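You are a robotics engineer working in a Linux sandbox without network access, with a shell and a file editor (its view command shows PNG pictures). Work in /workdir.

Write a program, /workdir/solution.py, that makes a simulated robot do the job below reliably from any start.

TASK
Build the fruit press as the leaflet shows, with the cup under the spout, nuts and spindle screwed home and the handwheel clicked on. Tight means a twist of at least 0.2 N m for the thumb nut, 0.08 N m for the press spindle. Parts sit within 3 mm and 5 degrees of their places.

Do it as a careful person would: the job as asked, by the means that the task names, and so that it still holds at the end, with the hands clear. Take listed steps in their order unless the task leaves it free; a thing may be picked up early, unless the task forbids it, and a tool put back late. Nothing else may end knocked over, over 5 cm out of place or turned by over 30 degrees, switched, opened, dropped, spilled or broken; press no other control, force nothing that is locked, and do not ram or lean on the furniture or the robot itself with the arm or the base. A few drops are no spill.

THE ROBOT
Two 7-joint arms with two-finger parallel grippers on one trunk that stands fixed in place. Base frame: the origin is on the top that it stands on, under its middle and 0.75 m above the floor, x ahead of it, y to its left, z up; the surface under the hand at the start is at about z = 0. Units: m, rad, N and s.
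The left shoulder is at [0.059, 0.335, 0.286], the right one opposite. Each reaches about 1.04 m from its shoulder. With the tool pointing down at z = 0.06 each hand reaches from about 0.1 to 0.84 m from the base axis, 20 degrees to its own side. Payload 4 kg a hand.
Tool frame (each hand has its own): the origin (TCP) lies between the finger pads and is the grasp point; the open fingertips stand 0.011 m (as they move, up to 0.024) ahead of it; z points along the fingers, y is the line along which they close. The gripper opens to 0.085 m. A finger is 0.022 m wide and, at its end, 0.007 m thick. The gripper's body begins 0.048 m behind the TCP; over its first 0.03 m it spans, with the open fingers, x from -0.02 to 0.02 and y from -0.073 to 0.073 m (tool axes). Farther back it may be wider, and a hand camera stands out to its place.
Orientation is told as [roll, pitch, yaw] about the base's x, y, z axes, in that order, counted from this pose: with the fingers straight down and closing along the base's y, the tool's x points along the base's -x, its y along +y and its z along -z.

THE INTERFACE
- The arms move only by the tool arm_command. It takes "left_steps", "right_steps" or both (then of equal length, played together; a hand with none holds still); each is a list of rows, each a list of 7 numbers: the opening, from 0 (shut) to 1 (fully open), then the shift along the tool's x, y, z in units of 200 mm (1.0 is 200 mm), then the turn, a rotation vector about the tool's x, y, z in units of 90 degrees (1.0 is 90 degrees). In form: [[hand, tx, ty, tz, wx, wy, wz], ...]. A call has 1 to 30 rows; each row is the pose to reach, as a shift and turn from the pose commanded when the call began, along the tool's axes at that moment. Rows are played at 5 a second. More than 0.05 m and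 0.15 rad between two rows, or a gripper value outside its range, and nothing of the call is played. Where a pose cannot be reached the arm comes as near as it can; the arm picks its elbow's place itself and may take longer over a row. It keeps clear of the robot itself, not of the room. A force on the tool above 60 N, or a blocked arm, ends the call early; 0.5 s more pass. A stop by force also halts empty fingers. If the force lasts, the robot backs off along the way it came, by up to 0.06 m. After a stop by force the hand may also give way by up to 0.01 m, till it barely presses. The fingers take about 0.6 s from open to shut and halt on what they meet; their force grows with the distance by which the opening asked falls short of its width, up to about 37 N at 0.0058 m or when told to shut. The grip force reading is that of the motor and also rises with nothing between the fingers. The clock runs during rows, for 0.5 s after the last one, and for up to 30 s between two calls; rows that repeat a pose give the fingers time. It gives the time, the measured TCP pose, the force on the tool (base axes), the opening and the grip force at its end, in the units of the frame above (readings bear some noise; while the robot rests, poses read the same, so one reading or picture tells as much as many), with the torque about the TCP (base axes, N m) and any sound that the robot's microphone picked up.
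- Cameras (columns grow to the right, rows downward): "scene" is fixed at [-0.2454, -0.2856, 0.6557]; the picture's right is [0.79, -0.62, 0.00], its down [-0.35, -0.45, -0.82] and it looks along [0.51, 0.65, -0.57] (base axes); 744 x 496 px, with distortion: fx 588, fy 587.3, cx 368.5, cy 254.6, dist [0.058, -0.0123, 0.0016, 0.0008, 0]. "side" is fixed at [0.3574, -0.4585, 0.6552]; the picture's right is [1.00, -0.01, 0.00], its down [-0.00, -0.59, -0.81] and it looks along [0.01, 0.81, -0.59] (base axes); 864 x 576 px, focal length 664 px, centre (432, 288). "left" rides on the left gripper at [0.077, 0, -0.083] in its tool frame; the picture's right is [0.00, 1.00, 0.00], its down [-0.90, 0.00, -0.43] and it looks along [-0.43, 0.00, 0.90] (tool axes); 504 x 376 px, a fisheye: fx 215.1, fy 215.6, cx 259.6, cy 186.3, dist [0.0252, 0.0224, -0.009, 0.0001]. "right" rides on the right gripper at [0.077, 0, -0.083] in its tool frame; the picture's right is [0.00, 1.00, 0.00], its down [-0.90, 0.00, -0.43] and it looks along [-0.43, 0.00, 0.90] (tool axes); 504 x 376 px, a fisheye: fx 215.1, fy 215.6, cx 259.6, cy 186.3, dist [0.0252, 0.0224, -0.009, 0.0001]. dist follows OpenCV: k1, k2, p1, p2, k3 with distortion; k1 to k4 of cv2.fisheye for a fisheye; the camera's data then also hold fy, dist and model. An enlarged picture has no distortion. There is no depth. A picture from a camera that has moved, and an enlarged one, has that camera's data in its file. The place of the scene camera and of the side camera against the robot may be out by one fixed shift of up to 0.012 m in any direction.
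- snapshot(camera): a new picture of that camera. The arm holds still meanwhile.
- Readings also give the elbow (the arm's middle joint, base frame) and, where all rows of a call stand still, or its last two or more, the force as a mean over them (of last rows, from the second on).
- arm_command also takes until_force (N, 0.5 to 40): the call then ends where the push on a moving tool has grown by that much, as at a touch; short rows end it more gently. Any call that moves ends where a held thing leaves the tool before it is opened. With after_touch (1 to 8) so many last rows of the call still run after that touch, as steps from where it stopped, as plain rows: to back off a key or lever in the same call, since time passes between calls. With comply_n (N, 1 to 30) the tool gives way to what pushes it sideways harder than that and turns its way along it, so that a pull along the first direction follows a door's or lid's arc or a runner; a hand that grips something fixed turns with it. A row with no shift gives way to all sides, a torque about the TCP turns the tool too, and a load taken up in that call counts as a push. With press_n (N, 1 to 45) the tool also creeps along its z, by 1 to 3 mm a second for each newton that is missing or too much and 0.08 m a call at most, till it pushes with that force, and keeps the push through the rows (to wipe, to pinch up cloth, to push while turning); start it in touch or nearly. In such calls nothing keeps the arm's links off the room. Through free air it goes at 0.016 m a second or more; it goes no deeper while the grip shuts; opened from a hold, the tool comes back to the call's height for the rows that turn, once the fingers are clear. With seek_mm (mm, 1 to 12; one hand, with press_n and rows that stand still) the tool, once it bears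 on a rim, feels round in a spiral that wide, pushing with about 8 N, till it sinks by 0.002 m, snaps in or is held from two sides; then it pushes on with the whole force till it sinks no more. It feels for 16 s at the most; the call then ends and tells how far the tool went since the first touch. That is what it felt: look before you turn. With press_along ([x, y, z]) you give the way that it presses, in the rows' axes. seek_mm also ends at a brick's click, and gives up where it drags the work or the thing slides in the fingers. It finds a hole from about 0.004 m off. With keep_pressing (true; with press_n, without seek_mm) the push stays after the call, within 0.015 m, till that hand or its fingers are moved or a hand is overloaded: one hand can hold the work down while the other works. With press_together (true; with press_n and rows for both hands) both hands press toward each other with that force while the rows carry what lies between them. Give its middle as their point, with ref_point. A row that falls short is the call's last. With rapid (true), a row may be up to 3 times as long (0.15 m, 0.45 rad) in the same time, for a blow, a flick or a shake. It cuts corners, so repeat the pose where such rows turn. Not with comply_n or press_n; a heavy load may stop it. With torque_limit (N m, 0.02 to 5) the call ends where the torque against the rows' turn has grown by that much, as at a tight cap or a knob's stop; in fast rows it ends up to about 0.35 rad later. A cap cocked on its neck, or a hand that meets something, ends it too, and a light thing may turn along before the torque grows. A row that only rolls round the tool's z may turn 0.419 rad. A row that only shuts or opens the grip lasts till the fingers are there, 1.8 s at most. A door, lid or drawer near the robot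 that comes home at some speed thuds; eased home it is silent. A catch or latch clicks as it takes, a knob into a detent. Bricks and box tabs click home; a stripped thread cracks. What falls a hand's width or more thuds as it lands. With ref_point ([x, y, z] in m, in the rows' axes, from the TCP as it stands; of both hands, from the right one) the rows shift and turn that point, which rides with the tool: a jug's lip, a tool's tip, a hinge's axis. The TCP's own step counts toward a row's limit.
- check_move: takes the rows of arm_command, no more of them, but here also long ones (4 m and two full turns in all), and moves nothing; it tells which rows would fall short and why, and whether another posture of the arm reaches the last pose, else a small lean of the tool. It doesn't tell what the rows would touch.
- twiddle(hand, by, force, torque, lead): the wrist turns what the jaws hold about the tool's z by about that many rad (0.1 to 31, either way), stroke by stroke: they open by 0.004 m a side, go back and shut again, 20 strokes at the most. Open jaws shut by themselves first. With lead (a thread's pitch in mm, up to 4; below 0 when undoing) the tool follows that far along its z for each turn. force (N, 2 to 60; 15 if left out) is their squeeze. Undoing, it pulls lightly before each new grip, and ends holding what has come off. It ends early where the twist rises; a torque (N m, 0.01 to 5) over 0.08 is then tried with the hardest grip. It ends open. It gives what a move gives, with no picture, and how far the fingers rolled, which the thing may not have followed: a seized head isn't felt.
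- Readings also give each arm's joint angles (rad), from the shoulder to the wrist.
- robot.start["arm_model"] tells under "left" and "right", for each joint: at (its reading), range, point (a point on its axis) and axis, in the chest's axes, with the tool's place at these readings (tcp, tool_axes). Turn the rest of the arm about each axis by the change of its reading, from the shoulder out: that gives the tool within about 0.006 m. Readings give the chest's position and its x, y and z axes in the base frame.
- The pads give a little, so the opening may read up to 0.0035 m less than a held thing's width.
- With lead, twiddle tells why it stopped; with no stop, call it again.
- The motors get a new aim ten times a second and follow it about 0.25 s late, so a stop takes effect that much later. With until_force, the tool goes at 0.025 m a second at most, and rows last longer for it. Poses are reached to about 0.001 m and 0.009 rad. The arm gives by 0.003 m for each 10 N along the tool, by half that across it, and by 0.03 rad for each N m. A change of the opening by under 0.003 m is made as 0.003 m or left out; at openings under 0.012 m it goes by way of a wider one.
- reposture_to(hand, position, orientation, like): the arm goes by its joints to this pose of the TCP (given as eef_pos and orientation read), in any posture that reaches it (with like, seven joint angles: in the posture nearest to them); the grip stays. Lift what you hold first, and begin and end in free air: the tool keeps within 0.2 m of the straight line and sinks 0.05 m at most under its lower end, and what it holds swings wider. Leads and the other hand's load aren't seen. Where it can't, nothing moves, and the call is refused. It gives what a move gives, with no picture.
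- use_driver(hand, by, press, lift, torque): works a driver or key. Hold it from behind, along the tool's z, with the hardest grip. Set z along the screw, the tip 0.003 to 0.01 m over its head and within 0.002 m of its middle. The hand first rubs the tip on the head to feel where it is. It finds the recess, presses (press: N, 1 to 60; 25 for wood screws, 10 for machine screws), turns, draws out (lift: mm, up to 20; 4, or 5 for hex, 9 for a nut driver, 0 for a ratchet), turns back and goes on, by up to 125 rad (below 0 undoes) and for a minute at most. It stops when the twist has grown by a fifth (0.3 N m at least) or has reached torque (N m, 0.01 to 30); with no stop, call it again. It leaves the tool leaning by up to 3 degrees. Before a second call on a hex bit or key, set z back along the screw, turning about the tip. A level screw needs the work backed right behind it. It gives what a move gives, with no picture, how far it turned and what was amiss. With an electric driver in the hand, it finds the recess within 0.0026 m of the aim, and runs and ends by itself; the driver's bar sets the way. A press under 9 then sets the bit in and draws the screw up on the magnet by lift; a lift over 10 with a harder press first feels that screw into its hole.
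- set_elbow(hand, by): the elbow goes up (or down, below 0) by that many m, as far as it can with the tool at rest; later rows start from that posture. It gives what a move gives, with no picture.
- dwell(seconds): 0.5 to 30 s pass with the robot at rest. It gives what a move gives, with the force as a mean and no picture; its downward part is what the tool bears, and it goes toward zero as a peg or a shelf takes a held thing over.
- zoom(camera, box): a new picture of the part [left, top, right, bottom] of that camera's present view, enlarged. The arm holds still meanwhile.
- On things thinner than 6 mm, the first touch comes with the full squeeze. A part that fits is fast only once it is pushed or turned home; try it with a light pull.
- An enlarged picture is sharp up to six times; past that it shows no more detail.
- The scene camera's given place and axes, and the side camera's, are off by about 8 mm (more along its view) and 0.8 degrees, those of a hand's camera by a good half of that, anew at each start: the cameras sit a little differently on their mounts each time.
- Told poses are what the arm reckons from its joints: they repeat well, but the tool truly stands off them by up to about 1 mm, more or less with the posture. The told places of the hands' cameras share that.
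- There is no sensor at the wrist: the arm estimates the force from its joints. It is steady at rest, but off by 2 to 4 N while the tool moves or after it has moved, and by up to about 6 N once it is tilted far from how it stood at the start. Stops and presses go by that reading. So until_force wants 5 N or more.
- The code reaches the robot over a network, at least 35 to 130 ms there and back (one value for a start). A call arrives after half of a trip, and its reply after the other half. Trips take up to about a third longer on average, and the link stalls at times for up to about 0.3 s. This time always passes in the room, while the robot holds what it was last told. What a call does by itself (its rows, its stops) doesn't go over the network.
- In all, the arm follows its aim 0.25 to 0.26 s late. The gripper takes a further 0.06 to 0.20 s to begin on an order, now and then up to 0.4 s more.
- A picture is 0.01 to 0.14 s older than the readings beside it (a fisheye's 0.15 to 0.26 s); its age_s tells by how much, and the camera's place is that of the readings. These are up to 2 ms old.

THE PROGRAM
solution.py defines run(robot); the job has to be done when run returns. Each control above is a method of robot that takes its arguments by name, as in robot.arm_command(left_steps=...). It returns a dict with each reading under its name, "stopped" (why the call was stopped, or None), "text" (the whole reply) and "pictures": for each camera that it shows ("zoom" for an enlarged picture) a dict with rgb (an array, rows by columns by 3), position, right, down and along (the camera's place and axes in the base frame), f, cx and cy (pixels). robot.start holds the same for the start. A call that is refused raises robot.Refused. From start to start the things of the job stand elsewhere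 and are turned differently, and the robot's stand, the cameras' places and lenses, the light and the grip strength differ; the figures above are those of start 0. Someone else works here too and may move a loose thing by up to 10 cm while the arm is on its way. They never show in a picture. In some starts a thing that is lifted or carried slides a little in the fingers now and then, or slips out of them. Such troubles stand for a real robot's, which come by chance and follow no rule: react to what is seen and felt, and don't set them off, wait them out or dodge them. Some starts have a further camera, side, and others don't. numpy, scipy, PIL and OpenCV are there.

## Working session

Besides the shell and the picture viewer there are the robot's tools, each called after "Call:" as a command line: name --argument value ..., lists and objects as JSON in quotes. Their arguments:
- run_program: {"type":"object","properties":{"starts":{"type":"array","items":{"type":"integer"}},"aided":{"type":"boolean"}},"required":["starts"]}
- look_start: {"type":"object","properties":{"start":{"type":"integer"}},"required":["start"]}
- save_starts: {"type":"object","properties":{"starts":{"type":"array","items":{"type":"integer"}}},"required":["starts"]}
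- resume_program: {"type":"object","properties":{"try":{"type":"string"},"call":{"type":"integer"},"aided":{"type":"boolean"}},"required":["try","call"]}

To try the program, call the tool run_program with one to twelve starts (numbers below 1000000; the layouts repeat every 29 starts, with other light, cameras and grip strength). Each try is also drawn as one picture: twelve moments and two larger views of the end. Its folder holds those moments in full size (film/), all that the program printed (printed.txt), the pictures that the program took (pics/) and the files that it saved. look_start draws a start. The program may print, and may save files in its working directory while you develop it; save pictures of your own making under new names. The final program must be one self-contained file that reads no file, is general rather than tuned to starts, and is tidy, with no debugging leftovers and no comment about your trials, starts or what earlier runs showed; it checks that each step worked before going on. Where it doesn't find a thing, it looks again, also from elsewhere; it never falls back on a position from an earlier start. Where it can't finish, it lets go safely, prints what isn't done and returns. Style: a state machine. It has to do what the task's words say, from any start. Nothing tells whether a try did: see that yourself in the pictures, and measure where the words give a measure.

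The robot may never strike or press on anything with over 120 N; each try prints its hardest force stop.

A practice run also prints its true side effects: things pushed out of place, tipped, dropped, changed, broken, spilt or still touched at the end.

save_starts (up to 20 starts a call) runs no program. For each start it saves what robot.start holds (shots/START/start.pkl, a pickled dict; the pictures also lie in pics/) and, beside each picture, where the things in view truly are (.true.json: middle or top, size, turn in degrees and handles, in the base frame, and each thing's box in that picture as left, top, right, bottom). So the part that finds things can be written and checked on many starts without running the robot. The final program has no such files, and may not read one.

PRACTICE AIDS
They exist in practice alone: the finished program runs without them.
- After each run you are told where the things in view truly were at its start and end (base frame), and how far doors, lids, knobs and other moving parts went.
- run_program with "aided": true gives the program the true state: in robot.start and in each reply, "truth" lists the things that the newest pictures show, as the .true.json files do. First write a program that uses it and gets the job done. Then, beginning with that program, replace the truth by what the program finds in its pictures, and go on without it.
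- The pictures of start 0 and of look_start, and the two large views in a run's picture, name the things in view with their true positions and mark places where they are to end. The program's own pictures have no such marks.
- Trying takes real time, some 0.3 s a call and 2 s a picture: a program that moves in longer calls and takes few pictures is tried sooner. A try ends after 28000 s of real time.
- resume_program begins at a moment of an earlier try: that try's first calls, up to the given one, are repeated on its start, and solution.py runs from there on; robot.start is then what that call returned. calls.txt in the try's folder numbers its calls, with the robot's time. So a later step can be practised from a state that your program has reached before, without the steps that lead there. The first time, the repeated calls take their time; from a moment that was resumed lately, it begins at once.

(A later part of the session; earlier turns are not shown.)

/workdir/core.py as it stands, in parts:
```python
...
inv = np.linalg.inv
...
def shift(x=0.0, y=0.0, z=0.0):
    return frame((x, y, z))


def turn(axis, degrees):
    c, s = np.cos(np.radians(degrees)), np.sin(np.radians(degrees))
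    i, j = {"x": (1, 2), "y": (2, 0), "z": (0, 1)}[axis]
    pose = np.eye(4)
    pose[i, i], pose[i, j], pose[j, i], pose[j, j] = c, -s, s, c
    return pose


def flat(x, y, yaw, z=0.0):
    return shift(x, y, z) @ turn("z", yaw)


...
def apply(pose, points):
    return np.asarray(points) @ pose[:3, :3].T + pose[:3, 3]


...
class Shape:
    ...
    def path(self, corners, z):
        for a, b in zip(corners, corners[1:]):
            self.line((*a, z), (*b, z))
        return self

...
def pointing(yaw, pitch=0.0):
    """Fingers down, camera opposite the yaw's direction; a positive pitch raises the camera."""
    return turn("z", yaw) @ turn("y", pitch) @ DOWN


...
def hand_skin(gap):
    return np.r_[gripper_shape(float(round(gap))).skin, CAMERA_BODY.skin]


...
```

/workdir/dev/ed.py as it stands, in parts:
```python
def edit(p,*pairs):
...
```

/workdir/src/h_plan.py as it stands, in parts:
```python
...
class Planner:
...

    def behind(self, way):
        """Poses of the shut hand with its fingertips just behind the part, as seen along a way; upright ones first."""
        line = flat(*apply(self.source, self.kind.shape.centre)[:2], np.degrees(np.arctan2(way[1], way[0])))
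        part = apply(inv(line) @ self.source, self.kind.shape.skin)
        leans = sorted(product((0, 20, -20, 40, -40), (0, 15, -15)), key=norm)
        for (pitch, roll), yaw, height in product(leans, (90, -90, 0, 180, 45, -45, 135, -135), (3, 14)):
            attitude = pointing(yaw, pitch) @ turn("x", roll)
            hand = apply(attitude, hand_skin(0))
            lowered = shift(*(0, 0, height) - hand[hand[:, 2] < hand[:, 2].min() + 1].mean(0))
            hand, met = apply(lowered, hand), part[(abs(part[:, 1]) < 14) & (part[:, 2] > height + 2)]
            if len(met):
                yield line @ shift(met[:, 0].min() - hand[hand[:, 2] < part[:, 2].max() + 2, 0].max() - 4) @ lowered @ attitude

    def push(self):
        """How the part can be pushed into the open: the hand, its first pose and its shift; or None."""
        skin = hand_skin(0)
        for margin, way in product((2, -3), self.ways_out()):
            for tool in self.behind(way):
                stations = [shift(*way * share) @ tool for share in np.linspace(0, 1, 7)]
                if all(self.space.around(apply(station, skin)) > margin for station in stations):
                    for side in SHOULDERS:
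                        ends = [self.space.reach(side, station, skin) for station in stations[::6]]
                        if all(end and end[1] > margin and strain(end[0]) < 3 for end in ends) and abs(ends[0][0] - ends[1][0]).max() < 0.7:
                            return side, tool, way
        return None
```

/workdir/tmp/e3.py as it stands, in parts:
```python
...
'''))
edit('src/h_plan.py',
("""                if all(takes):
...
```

Call:
run_program --starts '[79,80,76]' --aided true

```text
start 79: the program ran to its end; ended at 668 s after 259 calls; force stops 0; side effects: none; picture: runs/046_start79/film.png
truly, at the start (base frame, m): press stand middle [0.345, 0.398, 0.101], turned -91.0 degrees; juice cup middle [0.33, 0.716, 0.02], turned 82.0 degrees; juice pan middle [0.418, 0.601, 0.012], turned -94.0 degrees; oak stave middle [0.265, 0.224, 0.047], turned -80.0 degrees; oak stave middle [0.278, 0.153, 0.047], turned -80.0 degrees; oak stave middle [0.305, 0.231, 0.047], turned -80.0 degrees; oak stave middle [0.317, 0.16, 0.047], turned -80.0 degrees; oak stave middle [0.344, 0.238, 0.047], turned -80.0 degrees; oak stave middle [0.357, 0.167, 0.047], turned -80.0 degrees; basket hoop middle [0.123, 0.634, 0.008], turned -14.0 degrees; press plunger middle [0.144, 0.181, 0.039], turned 139.0 degrees; press yoke middle [0.18, 0.397, 0.01], turned 73.0 degrees; thumb nut middle [0.275, 0.644, 0.008], turned -155.0 degrees; thumb nut middle [0.255, 0.08, 0.008], turned -37.0 degrees; press spindle middle [0.491, 0.044, 0.014], turned -49.0 degrees; handwheel middle [0.535, 0.146, 0.009], turned -95.0 degrees
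truly, at the end (base frame, m): press stand middle [0.345, 0.398, 0.101], turned -91.0 degrees; juice cup middle [0.33, 0.716, 0.02], turned 82.0 degrees; juice pan middle [0.418, 0.601, 0.012], turned -94.0 degrees; oak stave middle [0.265, 0.224, 0.047], turned -80.0 degrees; oak stave middle [0.278, 0.153, 0.047], turned -80.0 degrees; oak stave middle [0.305, 0.231, 0.047], turned -80.0 degrees; oak stave middle [0.317, 0.16, 0.047], turned -80.0 degrees; oak stave middle [0.344, 0.238, 0.047], turned -80.0 degrees; oak stave middle [0.357, 0.167, 0.047], turned -80.0 degrees; basket hoop middle [0.182, 0.672, 0.008], turned -16.0 degrees; press plunger middle [0.144, 0.181, 0.039], turned 139.0 degrees; press yoke middle [0.142, 0.426, 0.01], turned 78.0 degrees; thumb nut middle [0.241, 0.592, 0.008], turned 143.0 degrees; thumb nut middle [0.255, 0.08, 0.008], turned -37.0 degrees; press spindle middle [0.483, -0.023, 0.014], turned -119.0 degrees; handwheel middle [0.54, 0.154, 0.009], turned -92.0 degrees

start 80: the program ran to its end; ended at 590 s after 226 calls; force stops 1, the hardest at 60 N; side effects: none; picture: runs/046_start80/film.png
truly, at the start (base frame, m): press stand middle [0.375, 0.024, 0.101], turned -92.0 degrees; juice cup middle [0.257, 0.352, 0.02], turned -58.0 degrees; juice pan middle [0.433, 0.264, 0.012], turned -83.0 degrees; oak stave middle [0.181, -0.174, 0.047], turned -86.0 degrees; oak stave middle [0.186, -0.246, 0.047], turned -86.0 degrees; oak stave middle [0.22, -0.171, 0.047], turned -86.0 degrees; oak stave middle [0.226, -0.243, 0.047], turned -86.0 degrees; oak stave middle [0.26, -0.168, 0.047], turned -86.0 degrees; oak stave middle [0.265, -0.24, 0.047], turned -86.0 degrees; basket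 hoop middle [0.273, 0.21, 0.008], turned -87.0 degrees; press plunger middle [0.368, -0.166, 0.039], turned -62.0 degrees; press yoke middle [0.227, 0.026, 0.01], turned -86.0 degrees; thumb nut middle [0.085, 0.016, 0.008], turned 27.0 degrees; thumb nut middle [0.494, -0.169, 0.008], turned -45.0 degrees; press spindle middle [0.338, -0.291, 0.014], turned 127.0 degrees; handwheel middle [0.567, -0.281, 0.009], turned -134.0 degrees
truly, at the end (base frame, m): press stand middle [0.375, 0.024, 0.101], turned -92.0 degrees; juice cup middle [0.257, 0.352, 0.02], turned -58.0 degrees; juice pan middle [0.433, 0.264, 0.012], turned -83.0 degrees; oak stave middle [0.181, -0.174, 0.047], turned -86.0 degrees; oak stave middle [0.186, -0.246, 0.047], turned -86.0 degrees; oak stave middle [0.22, -0.171, 0.047], turned -86.0 degrees; oak stave middle [0.226, -0.243, 0.047], turned -86.0 degrees; oak stave middle [0.26, -0.168, 0.047], turned -86.0 degrees; oak stave middle [0.265, -0.24, 0.047], turned -86.0 degrees; basket hoop middle [0.205, 0.22, 0.008], turned -82.0 degrees; press plunger middle [0.368, -0.166, 0.039], turned -62.0 degrees; press yoke middle [0.16, 0.02, 0.01], turned -69.0 degrees; thumb nut middle [0.085, 0.016, 0.008], turned 27.0 degrees; thumb nut middle [0.494, -0.169, 0.008], turned -45.0 degrees; press spindle middle [0.406, -0.223, 0.014], turned -68.0 degrees; handwheel middle [0.602, -0.332, 0.009], turned -152.0 degrees

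start 76: the program ran to its end; ended at 639 s after 241 calls; force stops 0; side effects: none; picture: runs/046_start76/film.png
truly, at the start (base frame, m): press stand middle [0.352, 0.479, 0.101], turned -97.0 degrees; juice cup middle [0.449, 0.793, 0.02], turned -151.0 degrees; juice pan middle [0.37, 0.686, 0.012], turned -91.0 degrees; oak stave middle [0.21, 0.27, 0.047], turned -111.0 degrees; oak stave middle [0.184, 0.202, 0.047], turned -111.0 degrees; oak stave middle [0.247, 0.255, 0.047], turned -111.0 degrees; oak stave middle [0.221, 0.188, 0.047], turned -111.0 degrees; oak stave middle [0.284, 0.241, 0.047], turned -111.0 degrees; oak stave middle [0.259, 0.174, 0.047], turned -111.0 degrees; basket hoop middle [0.206, 0.67, 0.008], turned -88.0 degrees; press plunger middle [0.393, 0.294, 0.039], turned -117.0 degrees; press yoke middle [0.085, 0.499, 0.01], turned -30.0 degrees; thumb nut middle [0.193, 0.385, 0.008], turned -104.0 degrees; thumb nut middle [0.045, 0.614, 0.008], turned -80.0 degrees; press spindle middle [0.458, 0.116, 0.014], turned -96.0 degrees; handwheel middle [0.549, 0.206, 0.009], turned 80.0 degrees
truly, at the end (base frame, m): press stand middle [0.352, 0.479, 0.101], turned -97.0 degrees; juice cup middle [0.449, 0.793, 0.02], turned -151.0 degrees; juice pan middle [0.37, 0.686, 0.012], turned -91.0 degrees; oak stave middle [0.21, 0.27, 0.047], turned -111.0 degrees; oak stave middle [0.184, 0.202, 0.047], turned -111.0 degrees; oak stave middle [0.247, 0.255, 0.047], turned -111.0 degrees; oak stave middle [0.221, 0.188, 0.047], turned -111.0 degrees; oak stave middle [0.284, 0.241, 0.047], turned -111.0 degrees; oak stave middle [0.259, 0.174, 0.047], turned -111.0 degrees; basket hoop middle [0.189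, 0.751, 0.008], turned -91.0 degrees; press plunger middle [0.393, 0.294, 0.039], turned -117.0 degrees; press yoke middle [0.131, 0.534, 0.01], turned -33.0 degrees; thumb nut middle [0.193, 0.385, 0.008], turned -104.0 degrees; thumb nut middle [0.045, 0.614, 0.008], turned -80.0 degrees; press spindle middle [0.538, 0.1, 0.013], turned -117.0 degrees; handwheel middle [0.515, 0.173, 0.009], turned 95.0 degrees
```

```bash
cd /workdir; for s in 79 80 76; do echo == $s; grep -h "PUSH\|stop\|EXC\|print" runs/046_start$s/log.txt | grep -v "PUSH cup" | cut -c1-220; done
```

```text
== 79
[103 c82 cpu74]   PUSHING handwheel [535.2 146.7  -0.    0.   -0.   -0. ] left [ 576.3  124.3   28.  -165.     0.   -75. ]
[182 c102 cpu77]   PUSHED handwheel asked [-69.3  40.    0. ] moved [-63.4  34.   -1.8]  [471.8 180.8  -1.8   0.8  -0.   -0. ]
[182 c102 cpu77]   PUSHING spindle [ 507.1   21.8   14.  -177.1   90.   -46.1] left [458.5  42.1  40.9 165.   20.   -0. ]
[232 c120 cpu80]   PUSHED spindle asked [80.  0.  0.] moved [65.3  8.4 -1.4]  [573.3  31.   12.6   0.6  90.  134.2]
[232 c120 cpu80]   PUSHING nut [276.6 644.7  -0.    0.    0.   -0. ] left [ 286.4  680.1   29.9 -165.   -20.  -105. ]
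[289 c141 cpu84]   PUSHED nut asked [-20.7 -77.3   0. ] moved [-34.7 -52.6  -1.2]  [242.  592.1  -1.2   0.    0.    0. ]
[289 c141 cpu84]   PUSHING spindle [573.3  31.   12.6   0.6  90.  134.2] left [ 574.2   88.    29.  -180.   -20.  -165. ]
[365 c164 cpu105]   PUSHED spindle asked [-40.  -69.3   0. ] moved [-21.6 -61.8   1. ]  [559.4 -17.4  13.6   1.   90.  167.6]
[365 c164 cpu105]   PUSHING hoop [124.6 634.2  -0.    0.    0.   16. ] left [ 60.2 594.8  29.9 165.   20.  120. ]
[443 c187 cpu109]   PUSHED hoop asked [69.3 40.   0. ] moved [69.3 39.8  0. ]  [193.9 674.   -0.    0.    0.   16. ]
[443 c187 cpu109]   PUSHING yoke [180.4 397.8  -0.1   0.   -0.   73.3] right [ 210.7  347.5   29.9  165.    20.  -105. ]
[518 c212 cpu114]   PUSHED yoke asked [-40.   69.3   0. ] moved [-38.1  27.9  -1.4]  [142.3 425.8  -1.4  -0.   -0.   77.7]
[518 c212 cpu115]   PUSHING handwheel [471.8 180.8  -1.8   0.8  -0.   -0. ] left [ 431.6  193.5   29.9  165.    20.  -105. ]
[581 c235 cpu117]   PUSHED handwheel asked [ 77.3 -20.7   0. ] moved [ 68.4 -26.2  -0.3]  [540.  154.4  -2.1  -0.5   0.9   0. ]
[581 c235 cpu117]   PUSHING spindle [559.4 -17.4  13.6   1.   90.  167.6] left [ 579.     1.    40.9 -165.   -20.  -165. ]
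[638 c258 cpu142]   PUSHED spindle asked [-77.3 -20.7   0. ] moved [-50.4 -11.2  -1. ]  [506.5 -35.2  12.6 177.2  90.  -31.1]
[668 c259 cpu142]   print Not done: cup, pan, stave 1, stave 2, stave 3, stave 4, stave 5, stave 6, hoop, plunger, yoke, thumb nut 1, thumb nut 2, spindle, handwheel
== 80
[124 c77 cpu61]   PUSHING handwheel [ 565.3 -281.5   -0.    -0.    -0.    -0. ] right [ 543.6 -240.7   29.  -180.    20.  -105. ]
[200 c94 cpu64]   PUSHED handwheel asked [ 40.  -69.3   0. ] moved [ 33.3 -61.5  -0.1]  [ 598.6 -343.    -0.1    0.    -0.     7.5]
[200 c94 cpu64]   PUSHING spindle [ 322.2 -269.9   14.    -1.8   90.   -54.6] left [ 338.7 -326.8   40.   180.    20.    90. ]
[267 c116 cpu85]   PUSHED spindle asked [ 0. 80.  0.] moved [12.6 63.2 -1.3]  [ 352.9 -201.3   12.6   87.2   83.6   -6. ]
[267 c116 cpu88]   PUSHING spindle [ 352.9 -201.3   12.6   87.2   83.6   -6. ] left [ 341.1 -183.    40.9  165.   -20.    15. ]
[355 c139 cpu107]   PUSHED spindle asked [ 20.7 -77.3   0. ] moved [ 10.4 -51.1   0.5]  [ 377.7 -257.6   13.2    1.6   90.  -124.3]
[355 c139 cpu107]   PUSHING hoop [272.8 210.3  -0.   -0.   -0.    2.8] right [ 345.8  208.    29.  -180.   -20.   -90. ]
[426 c163 cpu111]   PUSHED hoop asked [-80.   0.   0.] moved [-80.1  -0.2   0. ]  [192.8 210.   -0.   -0.   -0.    2.8]
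[426 c163 cpu111]   PUSHING yoke [225.9  26.3  -0.    0.   -0.   93.7] left [ 261.8   26.6   40.9 -165.    20.     0. ]
[479 c182 cpu117]   PUSHED yoke asked [-80.   0.   0.] moved [-65.8  -5.8  -0.6]  [160.1  20.5  -0.6   0.    0.  111.1]
[479 c182 cpu117]   PUSHING handwheel [ 598.6 -343.    -0.1    0.    -0.     7.5] right [ 593.5 -370.5   40.   180.   -20.   -15. ]
[507 c194 cpu118]   stop arm_command stopped in row 7 (right hand): the force on the tool passed its limit at 60 N (the readings are from after the heard None
[539 c205 cpu119]   PUSHED handwheel asked [20.7 77.3  0. ] moved [ 4.  12.2  0.9]  [ 602.5 -330.8    0.8    0.3    0.     7.5]
[539 c205 cpu119]   PUSHING spindle [ 377.7 -257.6   13.2    1.6   90.  -124.3] left [ 343.6 -310.9   40.  -180.   -20.  -120. ]
[584 c224 cpu124]   PUSHED spindle asked [40.  69.3  0. ] moved [44.6 56.2  0.1]  [ 431.7 -213.4   13.3 -179.5   90.    22. ]
[590 c226 cpu124]   print Not done: cup, pan, stave 1, stave 2, stave 3, stave 4, stave 5, stave 6, hoop, plunger, yoke, thumb nut 1, thumb nut 2, spindle, handwheel
== 76
[105 c83 cpu77]   PUSHING handwheel [547. 205.  -0.   0.  -0.  -0.] left [ 521.6  219.9   39.9 -165.    40.  -135. ]
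[190 c106 cpu83]   PUSHED handwheel asked [ 56.6 -56.6   0. ] moved [ 39.3 -18.4  -2.2]  [586.2 186.7  -2.2   0.9   0.8 -11.8]
[190 c106 cpu83]   PUSHING spindle [454.5  90.1  14.    4.4  90.   88.6] left [418.8 126.3  39.  165.    0.   30. ]
[251 c130 cpu109]   PUSHED spindle asked [ 77.3 -20.7   0. ] moved [67.3 -4.7 -0.6]  [ 522.4   85.3   13.4 -177.    90.   -91.2]
[251 c130 cpu110]   PUSHING spindle [ 522.4   85.3   13.4 -177.    90.   -91.2] left [484.9 120.8  29.  180.   20.   75. ]
[350 c156 cpu132]   PUSHED spindle asked [ 77.3 -20.7   0. ] moved [58.9 11.8 -1.1]  [ 595.8  100.1   11.6   86.5   65.  -155.9]
[350 c156 cpu133]   PUSHING hoop [205.5 669.9  -0.    0.   -0.    1.7] left [168.7 730.6  28.  165.    0.  -60. ]
[386 c163 cpu133]   stop arm_command stopped in row 7 (left hand): the force on the tool changed by as much as was asked; the commanded pose now li heard None
[414 c173 cpu138]   PUSHED hoop asked [ 40.  -69.3   0. ] moved [-16.7  80.4  -1.2]  [188.8 750.3  -1.2   0.    0.   59.3]
[414 c173 cpu138]   PUSHING yoke [ 84.3 499.4  -0.   -0.    0.  149.9] left [  38.6  478.8   28.9 -165.    40.   165. ]
[470 c194 cpu144]   PUSHED yoke asked [69.3 40.   0. ] moved [45.8 34.7 -0.9]  [130.1 534.1  -0.9  -0.   -0.  147.5]
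[470 c194 cpu144]   PUSHING handwheel [586.2 186.7  -2.2   0.9   0.8 -11.8] right [630.2 199.5  28.  165.    0.  150. ]
[547 c217 cpu147]   PUSHED handwheel asked [-77.3 -20.7   0. ] moved [-71.8 -14.1   1.3]  [514.5 172.6  -0.8   0.6   0.3 -11.8]
[547 c217 cpu147]   PUSHING spindle [ 595.8  100.1   11.6   86.5   65.  -155.9] left [606.9 145.2  40.9 165.   20.  135. ]
[613 c239 cpu170]   PUSHED spindle asked [-56.6 -56.6   0. ] moved [-45.2 -23.4  -1.7]  [540.3  75.2   1.6  -2.   70.6  92.7]
[639 c241 cpu171]   print Not done: cup, pan, stave 1, stave 2, stave 3, stave 4, stave 5, stave 6, hoop, plunger, yoke, thumb nut 1, thumb nut 2, spindle, handwheel
```

```bash
cd /workdir; sed -n '183,198p' runs/046_start80/calls.txt | cut -c1-260; grep -n -A12 "c182" runs/046_start80/log.txt | cut -c1-220 | tail -14; echo; sed -n '157,166p' runs/046_start76/calls.txt | cut -c1-200; ls runs/046_start80 | head -30; ls runs/046_start80/film
```

```text
183 486.1 s reposture_to
184 488.3 s reposture_to
185 490.2 s arm_command
186 492.8 s reposture_to
187 495.0 s reposture_to
188 497.1 s arm_command
189 499.9 s arm_command
190 501.0 s arm_command
191 502.1 s arm_command
192 503.3 s arm_command
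193 505.4 s arm_command
194 507.2 s arm_command
195 508.3 s arm_command
196 510.4 s arm_command
197 512.4 s arm_command
198 516.1 s reposture_to
66:[479 c182 cpu117]   PUSHING handwheel [ 598.6 -343.    -0.1    0.    -0.     7.5] right [ 593.5 -370.5   40.   180.   -20.   -15. ]
67:[479 c182 cpu117] PUSH cup left 
68-[507 c194 cpu118]   stop arm_command stopped in row 7 (right hand): the force on the tool passed its limit at 60 N (the readings are from after the heard None
69-[510 c196 cpu118] REVIEW cup right [ 603.8 -320.7   25. ]
70-[539 c205 cpu119]   views [63, 64, 65]
71-[539 c205 cpu119]   v65 many handwheel OK 0.83  d [-2.6 -9.8  0.9  0.3  0.  -0. ] -> [ 602.5 -330.8    0.8    0.3    0.     7.5]
72-[539 c205 cpu119]   PUSHED handwheel asked [20.7 77.3  0. ] moved [ 4.  12.2  0.9]  [ 602.5 -330.8    0.8    0.3    0.     7.5]
73-[539 c205 cpu119]   PUSHING spindle [ 377.7 -257.6   13.2    1.6   90.  -124.3] left [ 343.6 -310.9   40.  -180.   -20.  -120. ]
74-[539 c205 cpu119] PUSH cup right 
75-[564 c215 cpu120] REVIEW cup left [ 401.6 -210.2   25. ]
76-[584 c224 cpu121]   views [66, 67, 68]
77-[584 c224 cpu122]   v68 many holder OK 0.95  d [ 0.1 -0.2  0.   0.   0.   0. ] -> [ 425.5 -264.7    0.     0.     0.    -0. ]
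78-[584 c224 cpu122]   v68 many stave OK 0.92  d [-0.   1.7 -0.3  1.1  0.7 -1. ] -> [ 258.9 -168.    11.7    1.1    0.6   93. ]
79-[584 c224 cpu122]   v68 many stave OK 0.86  d [ 0.2  2.  -0.3  1.4  0.1 -0.8] -> [ 263.6 -239.6   11.6    1.4    0.    93.2]

157 372.4 s arm_command
158 375.8 s reposture_to
159 378.7 s reposture_to
160 380.5 s arm_command
161 383.3 s arm_command
162 384.5 s arm_command
163 386.4 s arm_command
164 388.6 s arm_command
165 390.6 s arm_command
166 395.2 s reposture_to
calls.txt
film
film.png
log.txt
pics
printed.txt
solution.py
table47.pkl
views.pkl
00_0s.png
01_26s.png
02_46s.png
03_82s.png
04_111s.png
05_160s.png
06_207s.png
07_247s.png
08_324s.png
09_417s.png
10_490s.png
11_590s.png
```

```bash
cd /workdir; export OMP_NUM_THREADS=1 OPENCV_FOR_THREADS_NUM=1
python3 - <<'E'
import sys; sys.path.insert(0,'dev')
from ed import edit
edit('src/h_plan.py',(('    def behind(self, way):','    def push(self):'),'''    def behind(self, way):
        """Poses of the shut hand with its fingertips just behind a steep side of the part, as seen along a way; upright ones first."""
        line = flat(*apply(self.source, self.kind.shape.centre)[:2], np.degrees(np.arctan2(way[1], way[0])))
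        along, across, up = apply(inv(line) @ self.source, self.kind.shape.skin).T
        leans = sorted(product((0, 20, -20, 40, -40), (0, 15, -15)), key=norm)
        for (pitch, roll), yaw, height in product(leans, (90, -90, 0, 180, 45, -45, 135, -135), (3, 13)):
            rear, above = (along[(abs(across) < 14) & (up > height + more)].min(initial=np.inf) for more in (-3, 3.5))
            if above < rear + 4:
                attitude = pointing(yaw, pitch) @ turn("x", roll)
                hand = apply(attitude, hand_skin(0))
                lowered = shift(*(0, 0, height) - hand[hand[:, 2] < hand[:, 2].min() + 1].mean(0))
                hand = apply(lowered, hand)
                yield line @ shift(rear - hand[hand[:, 2] < up.max() + 2, 0].max() - 4) @ lowered @ attitude

'''))
E
python3 build.py src_run.py; time python3 dev/dg.py 044_start79:247 044_start80:272  044_start71:226; rm -rf runs/04[56]*/pics; df -h /workdir | tail -1; python3 build.py x2.py x7.py
```

```text
2196 lines
044_start79:247: PUSH handwheel left [ 473.  368.   39. -180.  -20.  120.] [-21. -77.   0.] 13s; handwheel r 50 w55 17/54 RELAY 27s; handwheel r 14 w55 54/36 27s
044_start80:272: PUSH handwheel left [ 504.   68.   38. -165.    0.  135.] [ -0. -80.   0.] 18s; PUSH handwheel left [ 517.  -21.   40. -165.  -20.   30.] [ -31. -116.    0.] 34s; handwheel l 28 w55 35/54 RELAY 37s; handwheel r 12 w55 42/48 37s
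044_start71:226: spindle r 26 w10.6 6/6 RELAY; (push would be ('left', array([ 284.,   -2.,   39., -180.,   20., -150.]), array([-77.,  21.,   0.]))) 4s; spindle r 11 w28 42/48 4s
/dev/vda        252G  7.7G   74G  10% /
2196 lines
real	0m38.010s
user	1m8.636s
sys	0m0.221s
```

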